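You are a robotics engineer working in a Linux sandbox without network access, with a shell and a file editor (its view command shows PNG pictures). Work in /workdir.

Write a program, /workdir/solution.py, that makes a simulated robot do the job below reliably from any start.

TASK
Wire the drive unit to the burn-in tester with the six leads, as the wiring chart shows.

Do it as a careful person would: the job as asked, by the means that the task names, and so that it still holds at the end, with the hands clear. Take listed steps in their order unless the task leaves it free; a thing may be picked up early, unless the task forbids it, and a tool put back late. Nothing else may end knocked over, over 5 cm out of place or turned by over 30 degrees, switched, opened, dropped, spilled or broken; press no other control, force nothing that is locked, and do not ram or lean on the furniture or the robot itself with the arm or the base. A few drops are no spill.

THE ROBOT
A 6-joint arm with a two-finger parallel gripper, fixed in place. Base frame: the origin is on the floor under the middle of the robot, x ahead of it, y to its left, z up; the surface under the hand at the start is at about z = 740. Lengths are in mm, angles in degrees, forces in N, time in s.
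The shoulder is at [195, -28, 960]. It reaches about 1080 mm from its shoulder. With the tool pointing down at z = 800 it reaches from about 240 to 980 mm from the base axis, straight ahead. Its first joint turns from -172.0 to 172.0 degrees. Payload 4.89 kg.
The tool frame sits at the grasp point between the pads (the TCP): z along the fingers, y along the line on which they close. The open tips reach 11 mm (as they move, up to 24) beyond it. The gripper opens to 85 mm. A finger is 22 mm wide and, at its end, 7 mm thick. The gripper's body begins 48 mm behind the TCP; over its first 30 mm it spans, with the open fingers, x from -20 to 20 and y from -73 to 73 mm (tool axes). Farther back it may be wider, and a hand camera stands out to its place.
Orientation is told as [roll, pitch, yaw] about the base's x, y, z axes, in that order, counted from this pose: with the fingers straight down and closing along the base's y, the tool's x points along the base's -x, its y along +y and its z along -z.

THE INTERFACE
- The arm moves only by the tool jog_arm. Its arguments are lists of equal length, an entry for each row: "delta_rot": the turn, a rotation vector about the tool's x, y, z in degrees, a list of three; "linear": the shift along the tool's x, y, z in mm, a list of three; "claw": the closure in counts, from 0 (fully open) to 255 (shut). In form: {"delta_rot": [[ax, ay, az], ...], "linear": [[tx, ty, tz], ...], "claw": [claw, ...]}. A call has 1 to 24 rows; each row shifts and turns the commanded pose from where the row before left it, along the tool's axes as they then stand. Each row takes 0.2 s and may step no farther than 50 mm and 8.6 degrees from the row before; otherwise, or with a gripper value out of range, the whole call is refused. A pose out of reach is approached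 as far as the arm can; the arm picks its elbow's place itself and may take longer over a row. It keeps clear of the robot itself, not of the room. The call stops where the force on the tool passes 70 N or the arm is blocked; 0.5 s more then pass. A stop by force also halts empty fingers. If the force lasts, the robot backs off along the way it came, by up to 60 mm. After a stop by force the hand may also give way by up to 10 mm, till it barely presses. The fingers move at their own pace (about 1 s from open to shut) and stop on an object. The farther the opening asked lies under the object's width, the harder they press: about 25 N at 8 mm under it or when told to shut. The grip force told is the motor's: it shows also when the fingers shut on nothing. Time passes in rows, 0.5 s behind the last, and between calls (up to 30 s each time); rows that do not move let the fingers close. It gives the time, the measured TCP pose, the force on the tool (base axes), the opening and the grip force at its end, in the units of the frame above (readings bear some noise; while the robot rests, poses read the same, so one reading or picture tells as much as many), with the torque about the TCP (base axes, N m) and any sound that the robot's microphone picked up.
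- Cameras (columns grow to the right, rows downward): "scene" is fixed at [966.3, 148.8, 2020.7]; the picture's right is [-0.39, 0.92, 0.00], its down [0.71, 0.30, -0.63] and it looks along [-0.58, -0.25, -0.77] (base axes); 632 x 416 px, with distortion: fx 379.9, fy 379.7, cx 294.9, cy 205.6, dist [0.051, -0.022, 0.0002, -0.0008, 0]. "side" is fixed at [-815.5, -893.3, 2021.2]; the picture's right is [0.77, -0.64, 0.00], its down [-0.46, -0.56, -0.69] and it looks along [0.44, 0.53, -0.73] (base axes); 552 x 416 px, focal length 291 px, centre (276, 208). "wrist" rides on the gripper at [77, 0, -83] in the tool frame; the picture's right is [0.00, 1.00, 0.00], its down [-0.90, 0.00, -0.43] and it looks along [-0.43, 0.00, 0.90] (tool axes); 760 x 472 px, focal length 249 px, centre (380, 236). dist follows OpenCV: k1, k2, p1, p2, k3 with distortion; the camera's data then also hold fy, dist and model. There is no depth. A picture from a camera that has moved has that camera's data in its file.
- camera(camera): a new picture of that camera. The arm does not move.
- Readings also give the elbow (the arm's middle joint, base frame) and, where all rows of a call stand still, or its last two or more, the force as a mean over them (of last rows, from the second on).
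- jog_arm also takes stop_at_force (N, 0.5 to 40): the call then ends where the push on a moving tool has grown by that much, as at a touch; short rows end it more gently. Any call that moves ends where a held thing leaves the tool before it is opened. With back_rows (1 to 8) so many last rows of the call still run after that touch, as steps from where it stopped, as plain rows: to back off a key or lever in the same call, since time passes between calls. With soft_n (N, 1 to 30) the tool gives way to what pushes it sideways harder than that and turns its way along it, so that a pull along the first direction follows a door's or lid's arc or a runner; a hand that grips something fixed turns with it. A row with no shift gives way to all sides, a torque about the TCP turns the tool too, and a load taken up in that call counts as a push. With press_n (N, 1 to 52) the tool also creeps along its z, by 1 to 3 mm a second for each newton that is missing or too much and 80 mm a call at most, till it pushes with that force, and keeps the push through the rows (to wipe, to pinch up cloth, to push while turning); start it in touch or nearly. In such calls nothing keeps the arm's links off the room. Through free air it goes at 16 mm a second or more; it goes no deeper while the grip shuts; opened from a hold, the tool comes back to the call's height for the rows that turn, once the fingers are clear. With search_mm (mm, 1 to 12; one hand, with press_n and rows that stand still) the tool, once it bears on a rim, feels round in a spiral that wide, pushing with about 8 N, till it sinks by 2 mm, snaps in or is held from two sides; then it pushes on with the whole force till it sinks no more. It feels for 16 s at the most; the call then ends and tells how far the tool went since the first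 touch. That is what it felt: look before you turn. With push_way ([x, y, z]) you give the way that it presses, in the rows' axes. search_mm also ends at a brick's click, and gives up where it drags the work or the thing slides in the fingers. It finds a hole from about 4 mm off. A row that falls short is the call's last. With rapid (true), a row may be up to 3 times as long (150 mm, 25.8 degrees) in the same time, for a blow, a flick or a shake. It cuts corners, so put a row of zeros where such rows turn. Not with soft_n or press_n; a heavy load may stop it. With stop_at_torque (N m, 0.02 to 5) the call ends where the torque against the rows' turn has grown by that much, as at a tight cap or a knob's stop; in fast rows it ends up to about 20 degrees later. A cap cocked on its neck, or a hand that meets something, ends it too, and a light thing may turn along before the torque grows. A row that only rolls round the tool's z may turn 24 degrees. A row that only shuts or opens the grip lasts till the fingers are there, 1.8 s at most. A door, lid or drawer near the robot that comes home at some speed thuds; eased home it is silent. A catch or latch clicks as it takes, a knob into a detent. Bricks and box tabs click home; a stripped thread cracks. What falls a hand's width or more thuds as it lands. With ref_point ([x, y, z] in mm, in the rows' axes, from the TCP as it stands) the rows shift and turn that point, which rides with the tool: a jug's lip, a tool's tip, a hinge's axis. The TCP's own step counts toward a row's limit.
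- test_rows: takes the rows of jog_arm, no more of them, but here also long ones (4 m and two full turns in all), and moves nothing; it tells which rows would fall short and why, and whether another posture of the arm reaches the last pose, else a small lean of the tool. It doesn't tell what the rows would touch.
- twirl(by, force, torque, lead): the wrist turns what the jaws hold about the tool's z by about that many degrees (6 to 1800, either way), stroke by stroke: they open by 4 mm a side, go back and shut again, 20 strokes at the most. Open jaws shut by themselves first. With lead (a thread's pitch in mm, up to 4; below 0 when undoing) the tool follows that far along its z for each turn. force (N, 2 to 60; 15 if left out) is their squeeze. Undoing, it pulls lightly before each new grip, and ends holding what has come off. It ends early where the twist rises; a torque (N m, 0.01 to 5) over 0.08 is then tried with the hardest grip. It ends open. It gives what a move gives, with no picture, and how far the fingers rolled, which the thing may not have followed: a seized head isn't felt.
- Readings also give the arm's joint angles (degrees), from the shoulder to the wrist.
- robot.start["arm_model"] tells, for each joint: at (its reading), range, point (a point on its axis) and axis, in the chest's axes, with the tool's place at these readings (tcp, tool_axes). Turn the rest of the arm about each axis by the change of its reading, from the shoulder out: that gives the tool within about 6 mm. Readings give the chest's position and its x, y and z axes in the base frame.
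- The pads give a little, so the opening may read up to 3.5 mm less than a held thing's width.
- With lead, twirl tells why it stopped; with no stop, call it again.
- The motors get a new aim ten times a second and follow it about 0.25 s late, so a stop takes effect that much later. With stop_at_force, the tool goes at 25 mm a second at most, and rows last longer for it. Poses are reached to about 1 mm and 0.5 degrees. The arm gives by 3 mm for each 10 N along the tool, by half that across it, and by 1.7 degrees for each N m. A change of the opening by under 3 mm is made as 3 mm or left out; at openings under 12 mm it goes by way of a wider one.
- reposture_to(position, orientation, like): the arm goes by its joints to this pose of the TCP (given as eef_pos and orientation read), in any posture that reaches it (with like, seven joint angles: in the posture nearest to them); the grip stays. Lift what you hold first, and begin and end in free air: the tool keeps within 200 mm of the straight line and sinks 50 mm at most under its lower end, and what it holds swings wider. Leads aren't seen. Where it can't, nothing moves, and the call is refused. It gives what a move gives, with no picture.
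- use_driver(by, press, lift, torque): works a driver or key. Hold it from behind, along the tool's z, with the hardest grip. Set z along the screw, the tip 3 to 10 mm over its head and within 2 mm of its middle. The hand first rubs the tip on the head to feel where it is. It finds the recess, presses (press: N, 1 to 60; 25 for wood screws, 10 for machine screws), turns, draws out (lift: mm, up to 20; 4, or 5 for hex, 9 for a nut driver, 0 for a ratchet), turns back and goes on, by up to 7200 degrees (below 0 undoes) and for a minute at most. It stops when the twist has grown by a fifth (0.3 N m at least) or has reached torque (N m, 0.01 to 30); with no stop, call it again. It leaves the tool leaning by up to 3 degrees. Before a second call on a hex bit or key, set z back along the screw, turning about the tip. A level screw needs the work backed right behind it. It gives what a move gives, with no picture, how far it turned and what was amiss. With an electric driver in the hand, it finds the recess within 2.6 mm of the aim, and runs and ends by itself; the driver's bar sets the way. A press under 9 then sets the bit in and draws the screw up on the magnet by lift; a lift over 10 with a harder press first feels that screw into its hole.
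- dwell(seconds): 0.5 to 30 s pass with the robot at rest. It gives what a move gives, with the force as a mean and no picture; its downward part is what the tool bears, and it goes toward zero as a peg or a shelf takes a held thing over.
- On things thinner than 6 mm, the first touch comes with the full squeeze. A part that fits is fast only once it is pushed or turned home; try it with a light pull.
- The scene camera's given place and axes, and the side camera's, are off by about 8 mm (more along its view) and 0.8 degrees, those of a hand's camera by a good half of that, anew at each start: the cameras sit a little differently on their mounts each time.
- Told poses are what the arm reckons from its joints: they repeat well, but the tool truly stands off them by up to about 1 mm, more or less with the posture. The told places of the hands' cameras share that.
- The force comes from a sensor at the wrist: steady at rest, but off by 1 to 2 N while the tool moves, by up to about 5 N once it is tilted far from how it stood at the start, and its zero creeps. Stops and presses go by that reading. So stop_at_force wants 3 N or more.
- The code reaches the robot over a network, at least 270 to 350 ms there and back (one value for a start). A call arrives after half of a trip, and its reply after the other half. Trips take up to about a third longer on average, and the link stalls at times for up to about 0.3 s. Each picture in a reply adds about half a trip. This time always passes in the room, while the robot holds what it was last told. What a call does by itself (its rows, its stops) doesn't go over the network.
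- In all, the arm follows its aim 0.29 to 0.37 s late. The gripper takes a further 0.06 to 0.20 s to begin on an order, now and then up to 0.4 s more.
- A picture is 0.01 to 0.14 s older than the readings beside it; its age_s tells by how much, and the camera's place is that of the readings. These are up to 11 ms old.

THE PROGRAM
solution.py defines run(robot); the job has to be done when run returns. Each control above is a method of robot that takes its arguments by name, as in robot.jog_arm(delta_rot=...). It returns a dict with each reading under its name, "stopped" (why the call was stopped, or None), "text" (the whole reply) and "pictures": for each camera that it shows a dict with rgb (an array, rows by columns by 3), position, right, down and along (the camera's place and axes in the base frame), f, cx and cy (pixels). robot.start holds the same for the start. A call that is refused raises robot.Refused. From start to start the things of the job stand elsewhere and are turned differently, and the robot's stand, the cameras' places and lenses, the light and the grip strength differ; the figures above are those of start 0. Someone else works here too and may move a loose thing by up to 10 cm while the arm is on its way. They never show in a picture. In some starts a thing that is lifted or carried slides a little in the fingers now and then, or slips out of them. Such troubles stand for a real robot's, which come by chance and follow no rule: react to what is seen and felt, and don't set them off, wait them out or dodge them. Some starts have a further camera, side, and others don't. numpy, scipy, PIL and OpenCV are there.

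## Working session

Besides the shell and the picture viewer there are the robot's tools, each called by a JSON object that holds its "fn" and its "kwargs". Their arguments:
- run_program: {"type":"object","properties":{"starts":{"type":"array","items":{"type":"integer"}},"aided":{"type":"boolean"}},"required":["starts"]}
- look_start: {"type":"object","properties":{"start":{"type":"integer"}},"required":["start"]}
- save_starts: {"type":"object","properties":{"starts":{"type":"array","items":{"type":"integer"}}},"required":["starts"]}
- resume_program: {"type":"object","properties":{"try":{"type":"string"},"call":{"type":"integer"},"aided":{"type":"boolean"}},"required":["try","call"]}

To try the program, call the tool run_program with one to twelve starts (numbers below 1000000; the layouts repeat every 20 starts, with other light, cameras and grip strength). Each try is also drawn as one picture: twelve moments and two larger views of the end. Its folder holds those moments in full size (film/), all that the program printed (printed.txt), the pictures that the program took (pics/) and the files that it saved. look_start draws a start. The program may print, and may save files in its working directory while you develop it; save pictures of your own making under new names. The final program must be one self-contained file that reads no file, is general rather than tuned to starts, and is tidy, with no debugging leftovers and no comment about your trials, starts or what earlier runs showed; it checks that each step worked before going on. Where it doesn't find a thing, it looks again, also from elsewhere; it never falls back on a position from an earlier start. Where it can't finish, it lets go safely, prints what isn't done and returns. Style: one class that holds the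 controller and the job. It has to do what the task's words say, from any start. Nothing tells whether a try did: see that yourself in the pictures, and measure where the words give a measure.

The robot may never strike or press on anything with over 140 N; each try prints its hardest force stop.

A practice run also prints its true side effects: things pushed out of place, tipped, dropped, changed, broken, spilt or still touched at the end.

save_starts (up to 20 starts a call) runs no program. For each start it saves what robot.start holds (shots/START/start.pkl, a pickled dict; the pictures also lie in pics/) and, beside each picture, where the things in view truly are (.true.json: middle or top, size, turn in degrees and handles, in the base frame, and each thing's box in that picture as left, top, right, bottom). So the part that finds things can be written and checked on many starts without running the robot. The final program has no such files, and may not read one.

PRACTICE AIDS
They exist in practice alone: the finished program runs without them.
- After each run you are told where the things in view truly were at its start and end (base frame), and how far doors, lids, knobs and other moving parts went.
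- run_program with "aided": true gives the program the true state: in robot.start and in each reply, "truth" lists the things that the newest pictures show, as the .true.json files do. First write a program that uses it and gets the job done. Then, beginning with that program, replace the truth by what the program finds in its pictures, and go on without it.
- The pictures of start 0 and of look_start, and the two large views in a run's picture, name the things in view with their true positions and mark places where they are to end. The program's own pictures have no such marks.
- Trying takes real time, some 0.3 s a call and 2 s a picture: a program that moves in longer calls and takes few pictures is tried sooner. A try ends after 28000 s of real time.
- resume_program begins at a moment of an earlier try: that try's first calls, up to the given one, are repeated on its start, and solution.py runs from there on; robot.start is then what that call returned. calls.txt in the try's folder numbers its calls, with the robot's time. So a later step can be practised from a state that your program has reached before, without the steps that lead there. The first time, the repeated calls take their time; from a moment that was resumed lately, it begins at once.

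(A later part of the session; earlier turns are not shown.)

```bash
cd /workdir/dev && cat job.py | sed -n 1,520p
```

```text
import itertools
from collections import Counter, namedtuple
from types import SimpleNamespace

import cv2
import numpy as np
from scipy.optimize import least_squares
from scipy.spatial.transform import Rotation

UP = np.array([0.0, 0.0, 1.0])
TOOL_DOWN = np.diag([-1.0, 1.0, -1.0])
BENCH_Z = 740.0
BENCH_RGB = np.array([0.42, 0.62, 0.60], np.float32)
SOCKET_Z = BENCH_Z + 40.0
PITCH = 36.0
CLEAR_ROWS = 250
CAMERA_AT = np.array([77.0, 0.0, -83.0])
FINGER_END = 24.2
TILT = 8.0
OVER_CABLES = 4.3
TRAVEL_Z = BENCH_Z + 145.0
LEAD_LENGTH = 510.0
UNIT_SIZE = np.array([250.0, 120.0, 105.0])
HAND = np.array([(x * i, y * j, z) for x, y, z in ((11, 19, 23), (11, 23, -12), (20, 42, -33), (20, 55, -48), (20, 66, -62),
                                                   (20, 66, -80), (40, 40, -80)) for i in (-1, 0, 1) for j in (-1, 0, 1)]
                + [(x, y, z) for x in (60, 100) for y in (-35, 0, 35) for z in (-65, -100)], float)
BANANA = SimpleNamespace(length=28.0, width=12.0, height=12.0, nose=16.0, nose_width=4.0, grip=19.0)
DATA = SimpleNamespace(length=26.0, width=14.0, height=11.0, nose=12.0, nose_width=11.5, grip=18.5)
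KINDS = {"red": BANANA, "black": BANANA, "yellow": BANANA, "blue": BANANA, "white": DATA, "green": DATA}
Plug = namedtuple("Plug", "colour point heading score")


class Wiring:
    def __init__(self, robot):
        self.robot = robot
        self.claw = 0
        self.eye = np.zeros(6)
        self.sightings = []
        self.units = []
        self.plan = {}
        self.snapped = False
        self.seated = set()
        self.setbacks = Counter()
        self.misses = Counter()
        self.bad_pinches = []
        self.random = np.random.default_rng(0)
        self.current = None
        arm = robot.start["arm_model"]
        self.pivot = np.array(arm["point"][0]) * [1, 1, 0]
        self.arm_offset = (np.array(arm["point"][6]) - self.pivot) @ arm["axis"][1]
        self.read(robot.start)

    # ------------------------------------------------------------ geometry
    @staticmethod
    def way(heading):
        angle = np.radians(heading)
        return np.stack([np.cos(angle), np.sin(angle), np.zeros_like(angle)], -1)

    def bearing(self, vector):
        """The heading of a vector, within half a turn of the way that the units face."""
        return (np.degrees(np.arctan2(vector[..., 1], vector[..., 0])) - self.heading + 180) % 360 - 180 + self.heading

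    @staticmethod
    def attitude(heading, tilt=0.0, roll=0.0):
        return Rotation.from_euler("ZXY", [heading, roll, -tilt], degrees=True).as_matrix() @ TOOL_DOWN

    @staticmethod
    def ramp(values, none, full):
        return np.clip((values - none) / (full - none), 0, 1)

    def spot(self, ahead, left, z):
        return ahead * self.way(self.heading) + left * self.way(self.heading + 90) + z * UP

    def panel_point(self, unit, right, up=0.0, out=0.0):
        x, y, heading, z = unit
        right, up, out = (np.asarray(a, float)[..., None] for a in (right, up, out))
        return np.array([x, y, z]) + right * self.way(heading - 90) + up * UP - out * self.way(heading)

    # ------------------------------------------------------------ motion
    def read(self, reply):
        self.reply = reply
        self.pos = np.array(reply["eef_pos"], float)
        self.rot = Rotation.from_euler("xyz", reply["orientation"], degrees=True).as_matrix() @ TOOL_DOWN
        self.force = np.array(reply.get("mean force", reply["force"]), float)
        self.opening = reply["opening"]
        self.snapped |= "snap" in reply["text"]

    def move(self, *legs, step=45.0, rest=0, **options):
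        """Go through the (place, attitude) legs in straight lines. True if the tool got to the end."""
        pos, rot = self.pos, self.rot
        rows = []
        for goal, goal_rot in legs:
            turn = np.zeros(3) if goal_rot is None else Rotation.from_matrix(rot.T @ goal_rot).as_rotvec(degrees=True)
            count = int(np.ceil(max(np.linalg.norm(goal - pos) / step, np.linalg.norm(turn) / 8.4, 1)))
            shift = (goal - pos) / count
            for _ in range(count):
                linear = rot.T @ shift
                pos, rot = pos + shift, rot @ Rotation.from_rotvec(turn / count, degrees=True).as_matrix()
                rows.append((linear.tolist(), (turn / count).tolist(), pos))
        rows += [([0, 0, 0], [0, 0, 0], pos)] * rest
        while rows:
            batch, rows = rows[:24], rows[24:]
            self.read(self.robot.jog_arm(linear=[r[0] for r in batch], delta_rot=[r[1] for r in batch],
                                         claw=[self.claw] * len(batch), **options))
            if self.reply["stopped"] or np.linalg.norm(self.pos - batch[-1][2]) > 15:
                if not options: self.note("STOP", self.reply["stopped"], self.pos - batch[-1][2], self.force)
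                return False
        return True

    def set_gap(self, gap):
        self.claw = int(np.interp(gap, [0, 18, 26, 85], [255, 200, 175, 0]))

    def swing_to(self, heading):
        """Turn about the first joint until the tool stands at this bearing."""
        offset = self.pos - self.pivot
        angle = (heading - np.degrees(np.arctan2(offset[1], offset[0])) + 180) % 360 - 180
        turns = Rotation.from_euler("z", np.linspace(0, angle, 5)[1:, None], degrees=True).as_matrix()
        return self.move(*[(self.pivot + turn @ offset, self.rot) for turn in turns])

    def wrist_turns(self, points, headings):
        """Whether the wrist can turn to these headings with the tool over these points."""
        offset = points - self.pivot
        first_joint = self.bearing(offset) - np.degrees(self.arm_offset / np.linalg.norm(offset[..., :2], axis=-1))
        return (np.abs(headings - first_joint) < 164) & (np.abs(headings - self.heading) < 165)

    # ------------------------------------------------------------ pictures
    def look(self):
        return self.make_view(self.robot.camera(camera="wrist")["pictures"]["wrist"])

    def look_at_leads(self):
        view = self.look()
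        view.masks = self.lead_masks(view)
        return view

    def look_down(self, point, height):
        """Look straight down on a point of the bench from this height."""
        rot = self.attitude(self.heading, -8)
        self.move((np.r_[point[:2], BENCH_Z + height] - rot @ CAMERA_AT, rot))
        return self.look_at_leads()

    def make_view(self, picture):
        rgb = picture["rgb"].astype(np.float32) / 255
        red, green, blue = cv2.split(cv2.blur(rgb, (5, 5)))
        teal = (green > 1.15 * red) & (green > 0.2) & (np.abs(blue - green) < 0.2 * green)
        if teal.mean() > 0.02:
            rgb *= BENCH_RGB / np.median(rgb[teal], axis=0)
        return SimpleNamespace(rgb=rgb, teal=teal, told=np.array(picture["position"], float), f=picture["f"],
                               axes=np.array([picture["right"], picture["down"], picture["along"]], float).T,
                               centre=np.array([picture["cx"], picture["cy"]]) - 0.5)

    def camera(self, view, eye=None):
        eye = self.eye if eye is None else eye
        return view.told + view.axes @ eye[:3], view.axes @ cv2.Rodrigues(np.radians(eye[3:]))[0]

    def project(self, view, points, eye=None):
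        place, axes = self.camera(view, eye)
        local = (points - place) @ axes
        return view.centre + view.f * local[..., :2] / np.maximum(local[..., 2:], 1.0)

    def rays(self, view, pixels):
        flat = (np.asarray(pixels, float) - view.centre) / view.f
        return np.concatenate([flat, np.ones_like(flat[..., :1])], -1) @ self.camera(view)[1].T

    def at_height(self, view, pixels, z):
        place, rays = self.camera(view)[0], self.rays(view, pixels)
        return place + rays * (z - place[2]) / np.minimum(rays[..., 2:], -1e-3)

    def sample(self, view, image, points, outside=0.0):
        pixels = np.clip(self.project(view, points), -10, 2000).astype(np.float32)
        return cv2.remap(image, pixels[..., 0], pixels[..., 1], cv2.INTER_LINEAR, borderValue=outside)

    # ------------------------------------------------------------ bench and units
    def find_bench(self, view):
        """Find the bench's front edge: the longest straight stretch of its outline that faces the robot."""
        teal = cv2.morphologyEx(view.teal.astype(np.uint8), cv2.MORPH_OPEN, np.ones((7, 7)))
        outlines = cv2.findContours(teal, cv2.RETR_EXTERNAL, cv2.CHAIN_APPROX_NONE)[0]
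        if not outlines:
            return False
        pixels = max(outlines, key=cv2.contourArea)[:, 0]
        pixels = pixels[np.all((pixels > 3) & (pixels < np.array(teal.shape[::-1]) - 4), axis=1)]
        points = np.unique(np.round(self.at_height(view, pixels, BENCH_Z)[:, :2] / 5) * 5, axis=0)
        if len(points) < 50:
            return False
        edges = []
        for heading in np.arange(-180, 180, 1.0):
            ahead = points @ self.way(heading)[:2]
            if ahead.min() > 150:
                edges.append((np.sum(ahead < ahead.min() + 12), heading, ahead.min()))
        if not edges or max(edges)[0] < 30:
            return False
        _, self.heading, self.edge = max(edges)
        return True

    def panel_image(self, view, unit, right, up):
        return self.sample(view, view.rgb, self.panel_point(unit, *np.meshgrid(right, up)))

    def symmetry(self, view, unit, right, reach):
        span = np.arange(-reach - 11, reach + 11.5, 0.5)
        patch = self.panel_image(view, unit, right + span, span)
        patch = cv2.GaussianBlur(patch, (0, 0), 1.0)[::2, ::2]
        disc = np.hypot(*np.mgrid[-11:12, -11:12]) <= 11.5
        windows = np.lib.stride_tricks.sliding_window_view(patch, (23, 23), (0, 1))[..., disc]
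        windows = windows - windows.mean(-1, keepdims=True)
        return (windows * windows[..., ::-1]).mean((2, 3)) / ((windows ** 2).mean((2, 3)) + 1e-4)

    def find_units(self, view):
        red, green, blue = cv2.split(view.rgb)
        mask = ((red > 1.6 * np.maximum(green, blue)) & (red > 0.15)).astype(np.uint8)
        _, _, stats, centres = cv2.connectedComponentsWithStats(mask)
        rings = []
        for (_, _, width, height, area), centre in zip(stats[1:], centres[1:]):
            point = self.at_height(view, centre, SOCKET_Z)
            size = 17 * view.f / ((point - view.told) @ view.axes[:, 2])
            if area > 10 and 0.6 * size < width < 1.6 * size and height < 1.6 * size:
                rings.append(point)
        found = []
        for a, b in itertools.permutations(rings, 2):
            gap = np.linalg.norm(b - a)
            steps = int(round(gap / PITCH))
            heading = np.degrees(np.arctan2(b[1] - a[1], b[0] - a[0])) + 90
            if 1 <= steps <= 5 and abs(gap - steps * PITCH) < 8 and self.way(heading) @ self.way(self.heading) > 0.7:
                for first in range(6 - steps):
                    middle = (a + b) / 2 + (2.5 - first - steps / 2) * PITCH * self.way(heading - 90)
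                    unit = np.array([middle[0], middle[1], heading, SOCKET_Z])
                    scores = [self.symmetry(view, unit, (i - 2.5) * PITCH, 3).max() for i in range(6)]
                    found.append((np.mean(scores), unit))
        units = []
        for score, unit in sorted(found, key=lambda f: -f[0]):
            if score > 0.65 and all(np.linalg.norm(unit[:2] - u[:2]) > 6 * PITCH for u in units):
                units.append(unit)
        if len(units) < 2:
            return False
        self.units = sorted(units[:2], key=lambda u: u[:2] @ self.way(self.heading - 90)[:2])
        return True

    def sight_sockets(self, view, reach=8):
        seen = 0
        for number, unit in enumerate(self.units):
            for index in range(6):
                right = (index - 2.5) * PITCH
                centre = self.panel_point(unit, right)
                column, row = self.project(view, centre)
                sight = centre - view.told
                if not (25 < column < 735 and 25 < row < CLEAR_ROWS + 10) or np.linalg.norm(sight) > 480 \
                        or sight @ self.way(unit[2]) < 0.45 * np.linalg.norm(sight):
                    continue
                score = self.symmetry(view, unit, right, reach)
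                j, i = np.unravel_index(score.argmax(), score.shape)
                if score[j, i] < 0.7 or not (0 < i < 2 * reach and 0 < j < 2 * reach):
                    continue
                di, dj = ((a - c) / (2 * (a - 2 * b + c)) for a, b, c in (score[j, i - 1:i + 2], score[j - 1:j + 2, i]))
                pixel = self.project(view, self.panel_point(unit, right + i + di - reach, j + dj - reach))
                self.sightings.append((view, number, right, pixel))
                seen += 1
        return seen

    def calibrate(self):
        def misfit(x):
            units = x[6:].reshape(2, 4)
            errors = [self.project(view, self.panel_point(units[number], right), x[:6]) - pixel
                      for view, number, right, pixel in self.sightings]
            return np.r_[np.concatenate(errors) / 0.7, x[:3] / 5, x[3:6] / 0.3, (units[:, 3] - SOCKET_Z) / 0.3]

        fit = least_squares(misfit, np.r_[self.eye, np.ravel(self.units)], loss="soft_l1")
        self.eye, self.units = fit.x[:6], list(fit.x[6:].reshape(2, 4))
        return np.median(np.abs(fit.fun))

    @property
    def middle(self):
        return np.mean(self.units, axis=0)

    def survey(self):
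        self.find_bench(self.make_view(self.robot.start["pictures"]["wrist"]))
        self.swing_to(self.heading)
        for left in (0, 150, -150):
            self.move((self.spot(self.edge + 150, left, 1020), self.attitude(self.heading, 35)))
            view = self.look()
            if self.find_units(view):
                break
        else:
            return False
        self.sight_sockets(view)
        self.words = []
        for number, right, up, out, turn, tilt in ((0, 145, 200, 150, 0, 55), (0, -40, 130, 50, -35, 25), (0, 0, 90, 50, 0, 50),
                                                   (1, 0, 90, 50, 0, 50), (1, 40, 130, 50, 35, 25)):
            unit = self.units[number]
            self.move((self.panel_point(unit, right, up, out), self.attitude(unit[2] + turn, tilt)))
            view = self.look()
            self.sight_sockets(view)
            self.calibrate()
            if right == 0:
                self.words.append(self.panel_words(view, number))
        self.heading = self.middle[2]
        return True

    # ------------------------------------------------------------ chart
    @staticmethod
    def hues(rgb):
        """How strongly each pixel shows each of the four vivid lead colours, from 0 to 1."""
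        red, green, blue = cv2.split(rgb + 0.02)
        ratios = {"red": red / np.maximum(green, blue),
                  "yellow": np.minimum(red, green) / np.maximum(blue, 2 * (red - green)),
                  "green": green / np.maximum(red, blue) * 1.15,
                  "blue": blue / np.maximum(red, green) * 1.15}
        return {colour: np.clip((ratio - 1.25) / 0.6, 0, 1) for colour, ratio in ratios.items()}

    @staticmethod
    def word(patch):
        """The lettering in a patch, cut to its outline and brought to a standard size."""
        grey = cv2.GaussianBlur(patch.mean(2), (0, 0), 1.0)
        ink = np.abs(grey - np.median(np.r_[grey[0], grey[-1]]))
        ink /= np.percentile(ink, 98) + 1e-3
        rows = np.flatnonzero((ink > 0.45).mean(1) > 0.12)
        if len(rows) < 4:
            return np.zeros((24, 96), np.float32)
        line = ink[rows[0]:rows[-1] + 1]
        columns = np.flatnonzero(line[len(line) // 4:-len(line) // 4].max(0) > 0.3)
        return cv2.resize(line[:, columns[0]:columns[-1] + 1], (96, 24))

    @staticmethod
    def likeness(word, other):
        word, other = (cv2.GaussianBlur(w, (0, 0), 1.5) for w in (word, other))
        frame = cv2.copyMakeBorder(word, 2, 2, 4, 4, cv2.BORDER_CONSTANT)
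        return max(cv2.matchTemplate(frame, cv2.resize(other, (width, 24)), cv2.TM_CCOEFF_NORMED).max()
                   for width in (92, 96, 100))

    def chart_rows(self, view):
        """Find the chart by its pairs of coloured bars. Gives each colour's two labels and the chart's offset."""
        right, up = np.meshgrid(np.arange(-350.0, 350), np.arange(400.0, 20, -1))
        sheet = self.sample(view, view.rgb, self.panel_point(self.middle, right, up, -220))
        masks = {colour: hue > 0.5 for colour, hue in self.hues(sheet).items()}
        grey = sheet.max(2)
        masks["black"] = grey < 0.4 * cv2.morphologyEx(grey, cv2.MORPH_CLOSE, np.ones((25, 1)))
        bars = {}
        for colour, mask in masks.items():
            mask = cv2.morphologyEx(mask.astype(np.uint8), cv2.MORPH_OPEN, np.ones((5, 25)))
            _, _, stats, centres = cv2.connectedComponentsWithStats(mask)
            found = [c for c, s in zip(centres, stats) if 40 < s[2] < 85 and s[3] < 22]
            pairs = [(a, b) for a, b in itertools.permutations(found, 2)
                     if 90 < b[0] - a[0] < 150 and abs(b[1] - a[1]) < 20]
            if len(pairs) != 1:
                return None
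            bars[colour] = np.array(pairs[0])
        heights = np.sort([pair[:, 1].mean() for pair in bars.values()])
        rows = {colour: round((pair[:, 1].mean() - heights[0]) / np.median(np.diff(heights)))
                for colour, pair in bars.items()}
        flat = [(side * 60, rows[colour] * 32) for colour in bars for side in (-1, 1)]
        warp = cv2.findHomography(np.array(flat, float), np.concatenate(list(bars.values())))[0]

        def label(row, side):
            grid = np.dstack(np.meshgrid(side * 137 + np.arange(-42, 42, 0.5), row * 32 + np.arange(-10, 10, 0.5)))
            return cv2.remap(sheet, cv2.perspectiveTransform(grid, warp).astype(np.float32), None, cv2.INTER_LINEAR)

        spare = [row for row in range(max(rows.values()) - 5, 6) if row not in rows.values()]
        if warp is None or not spare:
            return None
        rows["white"] = max(spare, key=lambda row: min(label(row, side).std() for side in (-1, 1)))
        words = {colour: [self.word(label(row, side)) for side in (-1, 1)] for colour, row in rows.items()}
        return words, np.mean(list(bars.values()), (0, 1))[0] - 350

    def panel_words(self, view, number):
        return [self.word(self.panel_image(view, self.units[number], (index - 2.5) * PITCH + np.arange(-17.4, 17.5, 0.2),
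                                           np.arange(28, 13, -0.2))) for index in range(6)]

    def read_chart(self):
        """Match the chart's labels with those over the sockets, looking again from elsewhere while that is unsure."""
        offset = 0.0
        for up, out, tilt in ((215, 130, 66), (230, 100, 66), (200, 170, 72), (250, 200, 62)):
            self.move((self.panel_point(self.middle, 0.7 * offset, up, out), self.attitude(self.heading, tilt)))
            rows = self.chart_rows(self.look())
            if rows is None:
                continue
            labels, offset = rows
            columns = []
            for number, words in enumerate(self.words):
                scores = np.array([[self.likeness(pair[number], word) for word in words] for pair in labels.values()])
                second, best = sorted(itertools.permutations(range(6)), key=lambda order: scores[range(6), order].sum())[-2:]
                if scores[range(6), best].min() > 0.6 and (scores[range(6), best] - scores[range(6), second]).sum() > 0.06:
                    columns.append(best)
            if len(columns) == 2:
                self.plan = dict(zip(labels, zip(*columns)))
                return True
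        return False

    # ------------------------------------------------------------ leads
    def in_units(self, points, margin=0.0):
        inside = np.zeros(points.shape[:-1], bool)
        for unit in self.units:
            offset = points - self.panel_point(unit, 0, 0, -UNIT_SIZE[1] / 2)
            inside |= (np.abs(offset @ self.way(unit[2] + 90)) < UNIT_SIZE[0] / 2 + margin) \
                & (np.abs(offset @ self.way(unit[2])) < UNIT_SIZE[1] / 2 + margin) \
                & (points[..., 2] < BENCH_Z + UNIT_SIZE[2] + margin)
        return inside

    def lead_masks(self, view):
        """How strongly each pixel shows each lead's colour, and bare metal. Black and white are judged against the bench nearby."""
        rgb = cv2.GaussianBlur(view.rgb, (0, 0), 0.6)
        masks = self.hues(rgb)
        plain = 1 - np.clip(2 * np.max(list(masks.values()), 0), 0, 1)
        red, green, blue = cv2.split(cv2.blur(rgb, (3, 3)))
        bare = ((red < 0.78 * green) & (red > 0.5 * green) & (np.abs(blue - green) < 0.13 * green) & (green > 0.15))
        bare = cv2.erode(bare.astype(np.float32), np.ones((3, 3)))
        weights = [(cv2.GaussianBlur(bare * green, (0, 0), s), cv2.GaussianBlur(bare, (0, 0), s)) for s in (5, 20)]
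        bench = (weights[0][0] + 0.05 * weights[1][0] + 1e-4 * BENCH_RGB[1]) / (weights[0][1] + 0.05 * weights[1][1] + 1e-4)
        shade = rgb / (bench[..., None] * BENCH_RGB / BENCH_RGB[1])
        greyness = cv2.erode(plain, np.ones((3, 3))) * rgb[..., 0] / (rgb[..., 1] + 1e-3)
        light = np.minimum(shade.max(2), 1.0)
        line = light / (cv2.morphologyEx(light, cv2.MORPH_CLOSE, np.ones((7, 7))) + 1e-3)
        masks["black"] = np.maximum(plain * self.ramp(line, 0.85, 0.6), self.ramp(shade[..., 1], 0.85, 0.45) * self.ramp(greyness, 0.7, 0.8))
        masks["white"] = plain * self.ramp(shade[..., 0], 1.25, 1.85)
        masks["metal"] = self.ramp(greyness, 0.76, 0.88)
        return masks

    @staticmethod
    def outline(colour, step):
        """Weights on a grid round a plug (ahead of its shoulder, to its left): for it inside, against it outside."""
        kind = KINDS[colour]
        ahead, left = np.meshgrid(np.arange(-50, 18, step) + step / 2, np.abs(np.arange(-11, 11, step) + step / 2))
        half = np.interp(ahead, [-kind.length - 14, -kind.length - 0.1, -kind.length, 0, 0.1],
                         [2, 3.5, kind.width / 2, kind.width / 2, 0])
        weight = np.where(left < half, np.where(left < 2.5, 0.6, 1.0), -0.6 * ((left < half + 4.5) | (ahead > 0)))
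        nose = (ahead > 0) & (ahead < kind.nose) & (left < kind.nose_width / 2)
        weight[nose] = {"white": 0.5, "black": 0.0}.get(colour, -0.6)
        return (weight / weight[weight > 0].sum()).astype(np.float32)

    def fit_plug(self, view, plug, reach, turns, step):
        """The best match of a plug's outline near the given pose. A plug's point is the middle of its shoulder."""
        kernel, count = self.outline(plug.colour, step), round(reach / step)
        along, across = np.meshgrid((np.arange(-count, kernel.shape[1] + count) + 0.5) * step - 50,
                                    (np.arange(-count, kernel.shape[0] + count) + 0.5) * step - 11)
        fits = []
        for heading in plug.heading + np.asarray(turns, float):
            forward, sideways = self.way(heading), self.way(heading + 90)
            origin = plug.point + 14 * (forward - self.way(plug.heading))
            patch = self.sample(view, view.masks[plug.colour], origin + along[..., None] * forward + across[..., None] * sideways)
            _, score, _, (i, j) = cv2.minMaxLoc(cv2.matchTemplate(patch, kernel, cv2.TM_CCORR))
            fits.append(Plug(plug.colour, origin + step * ((i - count) * forward + (j - count) * sideways),
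                             self.bearing(forward), score))
        return max(fits, key=lambda fit: fit.score)

    def along(self, plug, ahead):
        return plug.point + np.asarray(ahead, float)[..., None] * self.way(plug.heading)

    def open_sockets(self, colour):
        return [number for number in (0, 1) if (colour, number) not in self.seated]

    def socket(self, colour, number, out=0.0):
        return self.panel_point(self.units[number], (self.plan[colour][number] - 2.5) * PITCH, 0, out)

    def before_panels(self, points):
        return (self.middle[:2] - points[..., :2]) @ self.way(self.heading)[:2]

    def from_edge(self, points):
        return points @ self.way(self.heading) - self.edge

    def in_sight(self, view, colour, points):
        """Which points of the bench are hidden neither by the hand, nor by the units, nor by this lead's seated plug."""
        sight = self.camera(view)[0] - points
        sight /= sight[..., 2:]
        hidden = (self.project(view, points)[..., 1] > CLEAR_ROWS + 25) | (self.from_edge(points) < 8)
        for height in (0, 25, 50, 75, 98):
            hidden |= self.in_units(points + sight * height, 2)
        for number in {0, 1} - set(self.open_sockets(colour)):
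            for out in (5, 15, 25, 35):
                hidden |= np.linalg.norm(points + sight * (SOCKET_Z - points[..., 2:]) - self.socket(colour, number, out), axis=-1) < 10
        return ~hidden

    def bench_map(self, view, colour):
        """A grid of points 2 mm apart over the bench, and how strongly each shows this colour."""
        right, out = np.meshgrid(np.arange(-600.0, 600, 2), np.arange(-150.0, 380, 2))
        points = self.panel_point(self.middle, right, BENCH_Z + KINDS[colour].height / 2 - SOCKET_Z, out)
        return points, self.sample(view, view.masks[colour], points) * self.in_sight(view, colour, points)

    def find_plugs(self, view, colour):
        """The plugs of this colour that lie on the bench, best match first."""
        points, mask = self.bench_map(view, colour)
        blobs = cv2.GaussianBlur(mask, (0, 0), 2.5) - cv2.GaussianBlur(mask, (0, 0), 8)
        fits = []
        for _ in range(10):
            _, peak, _, (i, j) = cv2.minMaxLoc(blobs)
            if peak < 0.15:
                break
            cv2.circle(blobs, (i, j), 10, 0, -1)
            rough = self.fit_plug(view, Plug(colour, points[j, i] + 14 * self.way(0.0), 0.0, 0), 10, range(0, 360, 10), 1.0)
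            fits.append(self.fit_plug(view, rough, 3, range(-8, 9), 0.5))
        plugs = []
        for fit in sorted(fits, key=lambda fit: -fit.score):
            apart = [np.linalg.norm(self.along(fit, -14) - self.along(other, np.arange(-28, 8, 4)), axis=1).min() for other in plugs]
            if fit.score > 0.45 and min(apart, default=99) > 9 and self.in_sight(view, colour, self.along(fit, -14)):
                plugs.append(fit)
        return plugs[:len(self.open_sockets(colour))]

    def follow(self, view, colour, start, headings, count):
        """Points 6 mm apart along a cable, as far as it shows, and across places where others lie over it."""
        others = np.max([view.masks[other] for other in KINDS if other != colour], 0)
        ridge = cv2.GaussianBlur(np.maximum(view.masks[colour], 0.3 * others), (0, 0), 1.0)
        turns = np.arange(-48, 49, 6.0)
        chains, scores = np.tile(start, (len(headings), 1, 1)), np.zeros(len(headings))
        best, best_score = chains[0], 0.0
        for _ in range(count):
            headings = np.reshape(headings, (-1, 1)) + turns
            ends = chains[:, -1:] + 6 * self.way(headings)
            evidence = sum(self.sample(view, ridge, ends - back * self.way(headings) - 3 * UP) for back in (0, 3)) / 2
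            passed = (np.linalg.norm(ends[:, :, None] - chains[:, None, :-3], axis=3) < 6).any(2)
            evidence = np.minimum(evidence, np.where(passed, 0.15, 1.0)) * self.in_sight(view, colour, ends)
            scores = (scores[:, None] + evidence - 0.35 - (turns / 75) ** 2).ravel()
            ends, headings, ranking = ends.reshape(-1, 3), headings.ravel(), np.argsort(-scores)[:600]
            cells = np.round(np.c_[ends[ranking, :2] / 2, headings[ranking] / 15])
            keep = ranking[np.sort(np.unique(cells, axis=0, return_index=True)[1])[:80]]
            chains = np.concatenate([chains[keep // len(turns)], ends[keep, None]], 1)
            headings, scores = headings[keep], scores[keep]
            if scores[0] > best_score:
                best, best_score = chains[0], scores[0]
        return best

    def trace(self, view, plug, count):
        """Points 6 mm apart along a plug and its cable, from the shoulder on."""
        body = self.along(plug, -np.arange(0, 42, 6))
        return np.r_[body[:-1], self.follow(view, plug.colour, body[-1], [plug.heading + 180], count - len(body))]
```

```bash
cd /workdir/dev && cat job.py | sed -n 520,940p
```

```text
    def hidden_plug(self, view, colour, found):
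        """Where a plug that does not show must be: beyond that end of its cable which leads to no known plug."""
        points, mask = self.bench_map(view, colour)
        count, labels, stats, _ = cv2.connectedComponentsWithStats((mask > 0.6).astype(np.uint8))
        if count < 2 or stats[1:, 4].max() < 30:
            return None
        piece = points[labels == 1 + stats[1:, 4].argmax()]
        seed = piece[np.linalg.norm(piece - piece.mean(0), axis=1).argmin()]
        half = self.follow(view, colour, seed, np.arange(0, 360, 30.0), 80)
        if len(half) < 6:
            return None
        chain = self.follow(view, colour, half[-4], [self.bearing(half[-5] - half[-3])], 85)
        if len(chain) < 6:
            return None
        known = [plug.point for plug in found] + [self.socket(colour, n, 30) for n in (0, 1) if (colour, n) in self.seated]
        line = max((half, chain), key=lambda line: min((np.linalg.norm(line[-1] - point) for point in known), default=0))
        heading = self.bearing(line[-1] - line[-5])
        return Plug(colour, line[-2] + 36 * self.way(heading), heading, 0.0)

    def pixels_across(self, view, point, width):
        return max(round(width * view.f / ((point - view.told) @ view.axes[:, 2])), 1)

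    def paint(self, view, image, points, width):
        pixels = np.round(self.project(view, points) * 8).astype(np.int32)
        cv2.polylines(image, [pixels], False, 1, self.pixels_across(view, points[0], width), shift=3)

    def obstacles(self, view, plug, chain):
        """A picture of all that is not bare bench, but for this plug and this stretch of its cable."""
        kind, own = KINDS[plug.colour], np.zeros(view.rgb.shape[:2], np.uint8)
        self.paint(view, own, self.along(plug, [kind.nose - 4, -kind.length]), kind.width + 5)
        self.paint(view, own, chain, 11)
        taken = np.zeros(own.shape, np.float32)
        for name, mask in view.masks.items():
            taken[(mask > 0.55) & ((own == 0) | (name not in (plug.colour, "black", "white", "metal")))] = 1
        return cv2.morphologyEx(taken, cv2.MORPH_OPEN, np.ones((2, 2)))

    @staticmethod
    def body_mask(view, colour):
        """A colour's mask with the gloss of black and the shade of white filled in."""
        return np.maximum(view.masks[colour], view.masks["metal"] * (colour in ("black", "white")))

    def clutter(self, view, taken, grips, headings, length, width):
        """The area of obstacles in rectangles round these grip points."""
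        ahead, left = (a.ravel() for a in np.meshgrid(np.arange(-length / 2, length / 2 + 1, 2), np.arange(-width / 2, width / 2 + 1, 2)))
        headings = np.reshape(headings, (-1, 1))
        points = np.reshape(grips, (-1, 1, 3)) + ahead[:, None] * self.way(headings) + left[:, None] * self.way(headings + 90)
        return 4 * self.sample(view, taken, points, 1.0).sum(1)

    def grasp_pose(self, grip, heading, floor=BENCH_Z):
        """The tool's pose with the fingers' ends round this point, their lowest corner at this height."""
        rot = self.attitude(heading, TILT)
        return np.r_[grip[:2], floor + 11 * np.sin(np.radians(TILT))] - FINGER_END * rot[:, 2], rot

    def hand_fits(self, grip, heading):
        """Whether the wrist can turn so far, and the nearly shut hand stays clear of the units and their plugs."""
        pos, rot = self.grasp_pose(grip, heading)
        plugs = np.reshape([self.socket(*seat, out) for seat in self.seated for out in (8, 22, 36)], (-1, 3))
        return self.wrist_turns(grip, heading) and not self.in_units(pos + HAND @ rot.T, 3).any() \
            and not np.all(np.abs((plugs - pos) @ rot[:, :2]) < (19, 31), axis=1).any()

    def crowding(self, view, plug, taken):
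        """The area of what is in the fingers' way at this plug."""
        kind = KINDS[plug.colour]
        return self.clutter(view, taken, self.along(plug, -kind.grip), plug.heading, 24, kind.width + 24)[0]

    def can_take(self, view, plug, taken):
        """Whether nothing lies over this plug, and nothing beside it is too tall for the fingers to pass over."""
        kind = KINDS[plug.colour]
        grip = self.along(plug, -kind.grip)
        size = self.pixels_across(view, grip, 10)
        tall = cv2.morphologyEx(taken, cv2.MORPH_OPEN, cv2.getStructuringElement(cv2.MORPH_ELLIPSE, (size, size)))
        for other in itertools.chain(*self.loose.values()):
            if other.score and np.linalg.norm(self.along(other, -14) - self.along(plug, -14)) > 8:
                self.paint(view, tall, self.along(other, [KINDS[other.colour].nose - 2, -KINDS[other.colour].length]), 5)
        covered = (self.body_mask(view, plug.colour) < 0.3).astype(np.float32)
        area = self.crowding(view, plug, tall) + self.clutter(view, covered, self.along(plug, -15), plug.heading, 20, 6)[0]
        if self.seated and self.before_panels(grip) < 120:
            area += self.clutter(view, taken, grip, plug.heading, 24, kind.width + 6)[0] / 2
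        self.note("blocked", area, self.crowding(view, plug, taken), self.hand_fits(grip, plug.heading))
        return area < 14 + 4 * self.setbacks[plug.colour] and self.hand_fits(grip, plug.heading)

    def poor_place(self, view, taken, grips, headings):
        """How poor each of these places is for a plug to lie in."""
        return sum(self.clutter(view, taken, grips, headings, 26 + extra, 38 + extra) / (20 + 5 * extra) for extra in (0, 14, 28)) \
            + np.maximum(90 - self.before_panels(grips), 0) / 4 + np.maximum(70 - self.from_edge(grips), 0) / 4 \
            + np.maximum(np.abs(headings - self.heading) - 75, 0) / 20

    def slack(self, colour, points, used):
        """How much cable is left over between these points and the lead's seated plug, if it has one."""
        spans = [np.linalg.norm(points - self.socket(colour, number, 42), axis=-1)
                 for number in (0, 1) if (colour, number) in self.seated]
        return LEAD_LENGTH - 42 - used - (spans[0] if spans else np.zeros(len(points)))

    def seat_gap(self, view, colour, number):
        """How far the plug stands out of this socket, seen from above. None if the socket holds no plug."""
        kind = KINDS[colour]
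        out, left = np.meshgrid(np.arange(0, 64, 0.25), np.arange(-10, 10.1, 0.5))
        points = self.socket(colour, number, out) + left[..., None] * self.way(self.units[number][2] + 90)
        widths = 0.5 * self.sample(view, self.body_mask(view, colour), points).sum(0)

        def width(first, last):
            return widths[round(4 * first):round(4 * last)].mean()

        rear = max(np.arange(kind.length - 5, kind.length + kind.nose + 2, 0.25),
                   key=lambda out: width(out - 10, out) - width(out, out + 10))
        self.note("seat", colour, number, rear - kind.length, width(rear - 20, rear), width(rear, rear + 10))
        if width(rear - 20, rear) < 0.75 * kind.width or width(rear, rear + 10) > 0.8 * width(rear - 20, rear):
            return None
        return rear - kind.length

    # ------------------------------------------------------------ handling
    def rise(self):
        self.move((self.pos + 30 * UP - 4 * self.rot[:, 2], None), (np.r_[self.pos[:2] - 15 * self.way(self.heading)[:2], TRAVEL_Z], None))

    def grip(self, gap):
        self.set_gap(gap)
        self.move(rest=2)

    def let_go(self):
        self.grip(max(self.opening + 6, 15))
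        self.rise()

    def holds(self, colour):
        return -1.5 < self.opening - KINDS[colour].width < 1.5

    def lower(self, pos, rot, height):
        """Lower the fingers to this height over the bench. False if they land on something else."""
        self.move((pos + 12 * UP, rot), step=11)
        self.move((pos + (height or -4) * UP, None), step=1.5, stop_at_force=3.5)
        self.note("down", self.pos - pos - height * UP, self.force)
        return self.pos[2] - pos[2] < height + 1.6

    def pick(self, plug, height):
        """Take a plug by its body, the fingers so high over the bench. Gives its tip in the camera's frame, or None."""
        kind = KINDS[plug.colour]
        self.set_gap(kind.width + 8)
        pos, rot = self.grasp_pose(self.along(plug, -kind.grip), plug.heading)
        if not self.move((np.r_[pos[:2], TRAVEL_Z], rot), (pos + 25 * UP, rot)):
            return None
        view = self.look_at_leads()
        seen = self.fit_plug(view, plug, 12, range(-6, 7), 0.5)
        left = (self.along(seen, -kind.grip) - view.told) @ view.axes[:, 0]
        ahead = (seen.point - plug.point) @ self.way(plug.heading)
        self.note("pre", seen.score, ahead, left, seen.heading - plug.heading)
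        if seen.score < 0.55 * plug.score or abs(left) > 4.5 or not -4 < ahead < 11.5:
            return None
        if not self.lower(np.r_[self.pos[:2], pos[2]] + left * view.axes[:, 0], rot, height):
            return None
        self.grip(0)
        view = self.look()
        self.note("grip", self.opening, self.force, height)
        if kind is DATA and abs(self.opening - kind.height) < 1:
            self.lay_down(plug.colour, self.random.choice((-55, 55)))
            return None
        if not self.holds(plug.colour):
            return None
        return (self.along(plug, kind.nose) - view.told) @ view.axes * [0, 1, 1]

    def carry(self, plug, tip_goal, tip, back):
        """Carry the held plug, low and clear of the panels, until its tip is at the goal and points at them."""
        rot = self.attitude(self.heading, TILT)
        start = self.pos - back * self.way(plug.heading) + 6 * UP
        lifted = np.r_[start[:2], self.pos[2] + 56]
        clear = lifted - max(85 - self.before_panels(start), 0) * self.way(self.heading)
        return self.move((start, None), (lifted, None), (clear, None), (tip_goal - rot @ tip, rot), step=28)

    def lay_down(self, colour, roll=0.0):
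        """Put the held plug down on a free spot of the bench; with a roll, tip it over from its edge."""
        right, out = (a.ravel() for a in np.meshgrid(np.arange(-400.0, 400, 12), np.arange(130.0, 290, 12)))
        spots = self.panel_point(self.middle, right, BENCH_Z + 6 - SOCKET_Z, out)
        taken = np.max([mask > 0.55 for name, mask in self.overview.masks.items() if name != colour], 0).astype(np.float32)
        cost = self.poor_place(self.overview, taken, spots, np.full(len(spots), self.heading)) \
            + np.linalg.norm(spots - self.pos, axis=1) / 60 + np.maximum(120 - self.slack(colour, spots, 42), 0) / 4
        spot = spots[cost.argmin()]
        pos, rot = self.grasp_pose(spot, self.heading)
        away = self.pos - 22 * self.way(self.bearing(-self.rot[:, 0]))
        self.note("lay down", colour, pos, cost.min(), roll)
        self.move((away, None), (np.r_[away[:2], pos[2] + 56], None), (pos + 56 * UP, rot), (pos + 15 * UP, rot), step=28)
        if roll:
            rot = self.attitude(self.heading, TILT, roll)
            self.move((spot + 22 * UP - 18 * rot[:, 2], rot))
        else:
            self.move((self.pos - 17 * UP, None), step=2, stop_at_force=3.5)

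    def in_socket(self, number):
        """Whether the socket holds the gripped plug against a little push to either side."""
        middle, sideways = self.pos, self.way(self.units[number][2] + 90)
        held = [not self.move((middle + shift * sideways, None), step=1.5, stop_at_force=4) for shift in (6, -6)]
        self.note("wiggle", held, (self.pos - middle) @ sideways)
        self.move((middle, None))
        return all(held)

    def insert(self, colour, number, touch):
        """Push the held plug in, feeling for the hole and rocking it where it sticks. True if the socket holds it."""
        inward = self.way(self.units[number][2])
        press = dict(press_n=22, push_way=(self.rot.T @ inward).tolist())
        self.snapped = False
        self.move((touch - 7 * inward, None), step=3)
        self.move((self.pos + (KINDS[colour].nose + 20) * inward, None), step=2, stop_at_force=20)
        self.note("push", (self.pos - touch) @ inward, self.snapped, self.opening, self.force)
        if self.holds(colour) and not self.snapped and (self.pos - touch) @ inward < 4:
            self.move(rest=4, search_mm=8, **press)
            self.note("search", (self.pos - touch) @ inward, self.snapped, self.opening, self.pos - touch)
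        for height in (0, -3, 3, 0):
            if self.snapped or not self.holds(colour) or (self.pos - touch) @ inward < 2.5:
                break
            self.move((np.r_[self.pos[:2], touch[2] + height], None), step=0.6, rest=2, **press)
            self.note("rock", (self.pos - touch) @ inward, self.snapped, self.opening, self.force)
        return self.snapped or (self.holds(colour) and (self.pos - touch) @ inward > 6 and self.in_socket(number))

    def plug_in(self, view, plug, taken, number):
        """Take the plug and push it into its socket of this unit. True if it snapped home."""
        colour, kind = plug.colour, KINDS[plug.colour]
        nose_covered = self.clutter(view, taken, self.along(plug, kind.nose / 2 - 2), plug.heading, kind.nose + 4, 26)[0] > 20
        tip = self.pick(plug, OVER_CABLES if self.crowding(view, plug, taken) > 8 else 0.0)
        if tip is None:
            self.misses[colour] += 1
            return False
        socket, inward = self.socket(colour, number), self.way(self.units[number][2])
        rot = self.attitude(self.units[number][2], TILT)
        in_tool = self.rot.T @ (self.along(plug, kind.nose) - self.pos) * [1, 0, 1]
        arrived = self.carry(plug, socket - 65 * inward + 22 * UP, in_tool, 24 * nose_covered)
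        self.look()  # dev
        self.note("stage", self.opening, self.force, nose_covered)
        front = socket - rot @ in_tool - 10 * inward
        if arrived and self.holds(colour) and self.move((front - 3 * inward + 18 * UP, rot), (front, rot), step=20):
            view = self.look()
            touch = self.pos + socket - (view.told + view.axes @ tip)
            self.note("front", self.opening, self.force, touch - front - 10 * inward)
            if self.insert(colour, number, touch):
                return self.snapped and (self.pos - touch) @ inward > kind.nose - 3
        if self.opening > 3:
            self.lay_down(colour)
        return False

    def push_home(self, colour, number, gap):
        """Grip a plug that stands this far out of its socket, and push it home."""
        kind, heading = KINDS[colour], self.units[number][2]
        pos, rot = self.grasp_pose(self.socket(colour, number, gap + kind.grip), heading, SOCKET_Z - 8)
        self.set_gap(kind.width + 9)
        self.move((np.r_[pos[:2], TRAVEL_Z + 15] - 15 * self.way(heading), rot), (pos + 30 * UP, rot))
        self.move((pos, rot), step=4, stop_at_force=6)
        self.grip(0)
        if self.holds(colour):
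            self.move((self.pos + (gap + 16) * self.way(heading), None), step=2, stop_at_force=30)
        self.note("home", colour, number, gap, (self.pos - pos) @ self.way(heading), self.snapped, self.opening)
        self.let_go()

    def plan_draw(self, view, plug):
        """Choose where to pinch a plug's cable and where to pull it to, so that the plug trails to a free spot."""
        chain = self.trace(view, plug, 52)
        taken = self.obstacles(view, plug, chain)
        wired = [view.masks[colour] > 0.55 for colour, _ in self.seated if colour != plug.colour]
        snags = taken * (0.25 + 0.75 * np.any(wired, 0).astype(np.float32))
        directions = np.arange(0, 360, 15.0)
        ways = self.way(directions)
        options = []
        for index in range(8 if plug.score else 16, len(chain) - 2, 2):
            pinch, heading = chain[index], self.bearing(chain[index - 2] - chain[index + 2])
            turned = 0 if abs(heading - self.heading) < 100 else -np.sign(heading - self.heading) * 180
            shown = self.sample(view, view.masks[plug.colour], chain[None, index - 1:index + 2] - 3 * UP).min()
            if shown < 0.3 or not self.hand_fits(pinch, heading + turned):
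                continue
            effort = index / 12 + max(index - 22, 0) / 6 + self.clutter(view, taken, pinch, heading, 26, 32)[0] / 4 + self.clutter(view, snags, pinch, heading, 44, 48)[0] / 60 \
                + 15 * sum(np.linalg.norm(pinch - bad) < 15 for bad in self.bad_pinches) + max(20 - self.from_edge(pinch), 0)
            joints = chain[np.round(np.linspace(index, 2, 1 + round((index - 2) / 4))).astype(int)]
            links = np.linalg.norm(np.diff(joints, axis=0), axis=1)
            rope = np.repeat(joints[:, None], len(ways), 1)
            for _ in range(22):
                rope[0] += 10 * ways
                for k, link in enumerate(links):
                    vector = rope[k + 1] - rope[k]
                    rope[k + 1] = rope[k] + vector * link / np.linalg.norm(vector, axis=1, keepdims=True)
                effort = effort + 0.15 + self.clutter(view, snags, rope[0] + 11 * ways, directions, 8, 28) / 25
                headings = self.bearing(rope[-1] - rope[-2])
                turn = (self.bearing(rope[1] - rope[0]) - self.bearing(joints[1] - joints[0]) + 180) % 360 - 180
                cost = effort + self.poor_place(view, taken, rope[-1] - 7 * self.way(headings), headings) \
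                    + np.maximum(30 - self.slack(plug.colour, rope[0], 6 * index), 0) \
                    + np.maximum(90 - self.before_panels(rope[0]), 0) + np.maximum(20 - self.from_edge(rope[0]), 0) \
                    + 100 * (ways @ (joints[1] - joints[0]) > 0) + 100 * (np.linalg.norm(rope[-1] - joints[-1], axis=1) < 20) \
                    + 100 * ~self.wrist_turns(rope[0], heading + turned + turn)
                best = cost.argmin()
                options.append((cost[best], pinch, heading + turned, rope[0][best].copy(), heading + turned + turn[best], rope[-1][best].copy()))
        return min(options, key=lambda option: option[0], default=None)

    def draw_out(self, plug):
        """Pull a plug that the fingers cannot get at into the open by its cable."""
        view = self.look_down(self.along(plug, -70) - 45 * self.way(self.heading), 310)
        plan = self.plan_draw(view, plug)
        self.note("draw", plug, plan)
        if plan is None or plan[0] > 100:
            return
        _, pinch, heading, end, end_heading, _ = plan
        self.bad_pinches.append(pinch)
        self.set_gap(15)
        pos, rot = self.grasp_pose(pinch, heading)
        if self.move((np.r_[pos[:2], TRAVEL_Z], rot), (pos + 45 * UP, rot)) and self.lower(pos, rot, 0.0):
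            self.grip(0)
            self.note("pinch", self.opening)
            if 1 < self.opening < 6:
                pos, rot = self.grasp_pose(end, end_heading)
                self.move((self.pos + 14 * UP, None), (pos + 15 * UP, rot), (pos + 4 * UP, rot), step=3.5, stop_at_force=5)
                self.note("drawn", self.pos - pos, self.opening)
        self.look()  # dev
        self.let_go()

    # ------------------------------------------------------------ the job
    def threat(self, colour, plug):
        """How likely this lead, once wired, is to lie over that plug."""
        left, right = (self.socket(colour, number, 45) for number in (0, 1))
        sag = np.sqrt(max((LEAD_LENGTH - 90) ** 2 - np.sum((right - left) ** 2), 0)) / 2
        apex = (left + right) / 2 - sag * self.way(self.heading)
        line = np.r_[np.linspace(self.socket(colour, 0), left, 5), np.linspace(left, apex, 25),
                     np.linspace(apex, right, 25), np.linspace(right, self.socket(colour, 1), 5)]
        return np.exp(-(np.linalg.norm((line - self.along(plug, -19))[:, :2], axis=1).min() / 30) ** 2)

    def choose_lead(self, view):
        """The lead to work on: one that is begun, or else one that will cover few plugs. A stubborn one waits."""
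        patience = min(self.setbacks[colour] // 5 for colour in self.loose)
        plugs = {colour: pair for colour, pair in self.loose.items() if self.setbacks[colour] // 5 == patience}
        if self.current in plugs:
            return self.current
        for colour, pair in plugs.items():
            if len(pair) == 1:
                return colour
        covers, crowds = {}, {}
        for a, b in itertools.permutations(plugs, 2):
            covers[a, b] = np.array([self.threat(a, plug) for plug in plugs[b]])
            crowds[a, b] = np.array([min(self.crowding(view, plug, view.masks[a]) / 60, 1) for plug in plugs[b]])

        def trouble(order):
            return sum(np.sum((np.zeros(2) + sum(covers[a, b] for a in order[:i]) + sum(crowds[a, b] for a in order[i + 1:])) ** 0.8)
                       - 0.02 * i * (self.plan[b][1] - self.plan[b][0]) for i, b in enumerate(order))

        return min(itertools.permutations(plugs), key=trouble)[0]

    def choose_plug(self, view, colour):
        """The plug to take and its unit. The plug with the longer way goes first, so that the lead does not cross itself."""
        pair = self.loose[colour]
        if len(pair) == 1:
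            return pair[0], self.open_sockets(colour)[0]
        facing = sum(self.way(plug.heading) for plug in pair) + 0.5 * self.way(self.heading)
        pair = sorted(pair, key=lambda plug: np.cross(plug.point, facing)[2])
        first, second = sorted((0, 1), key=lambda n: -np.linalg.norm(self.socket(colour, n) - pair[1 - n].point))
        free = [self.can_take(view, plug, self.obstacles(view, plug, self.trace(view, plug, 11))) for plug in pair]
        outward = (self.socket(colour, second) - pair[first].point) @ (self.socket(colour, second) - self.socket(colour, first))
        number = second if free[second] and not free[first] and outward > 0 else first
        return pair[number], number

    def find_loose_plugs(self):
        """The plugs on the bench by colour. Where none shows, look from other places."""
        self.set_gap(85)
        for right, out in ((0, 160), (0, 260), (-220, 170), (220, 170)):
            self.overview = self.look_down(self.panel_point(self.middle, right, 0, out), 345)
            plugs = {colour: self.find_plugs(self.overview, colour) for colour in self.plan if self.open_sockets(colour)}
            for colour, found in plugs.items():
                hidden = self.hidden_plug(self.overview, colour, found) if len(found) < len(self.open_sockets(colour)) else None
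                if hidden:
                    found.append(hidden)
            if any(plugs.values()):
                break
        return {colour: found for colour, found in plugs.items() if found}

    def work_on(self, plug, number):
        """Plug this plug in, or else bring it to where it can be taken. True if it snapped home."""
        colour = plug.colour
        view = self.look_down(plug.point, 225)
        near = [seen for seen in self.find_plugs(view, colour) if np.linalg.norm(seen.point - plug.point) < (25 if plug.score else 70)]
        self.note("plug", plug, number, near)
        plug = min(near, key=lambda seen: np.linalg.norm(seen.point - plug.point), default=plug)
        taken = self.obstacles(view, plug, self.trace(view, plug, 11))
        if near and self.misses[colour] < 2 and self.can_take(view, plug, taken):
            home = self.plug_in(view, plug, taken, number)
            self.let_go()
            return home
        self.misses[colour] = min(self.misses[colour], 1)
        self.draw_out(plug)
        return False

    def seat_gaps(self, number):
        """Look at this unit from above. Gives how far each plug in it stands out."""
        self.set_gap(85)
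        view = self.look_down(self.panel_point(self.units[number], 0, 0, 5), 235)
        gaps = {colour: self.seat_gap(view, colour, number) for colour in self.plan}
        gaps = {colour: gap for colour, gap in gaps.items() if gap is not None}
        home = np.clip(min(gaps.values(), default=0), 0.25, 1.25)
        return {colour: gap - home for colour, gap in gaps.items()}

    def inspect(self, number):
        """Push home the plugs that stand out of this unit, and note which then sit home."""
        gaps = self.seat_gaps(number)
        proud = [colour for colour, gap in gaps.items() if gap > 1.2]
        for colour in proud:
            self.push_home(colour, number, gaps[colour])
        if proud:
            gaps = self.seat_gaps(number)
        self.seated -= {(colour, number) for colour in self.plan}
        self.seated |= {(colour, number) for colour, gap in gaps.items() if gap < 2.2}

    def wire(self):
        """Seat plug after plug. Both units are inspected after any setback and at the end."""
        for _ in range(60):
            self.loose = self.find_loose_plugs()
            smooth = False
            if self.loose:
                colour = self.current = self.choose_lead(self.overview)
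                plug, number = self.choose_plug(self.overview, colour)
                smooth = self.work_on(plug, number)
                self.setbacks[colour] += 1
                if smooth:
                    self.seated.add((colour, number))
                    self.setbacks[colour] = self.misses[colour] = 0
            if not smooth or len(self.seated) == 12:
                for number in (0, 1):
                    self.inspect(number)
            if len(self.seated) == 12:
                return
```

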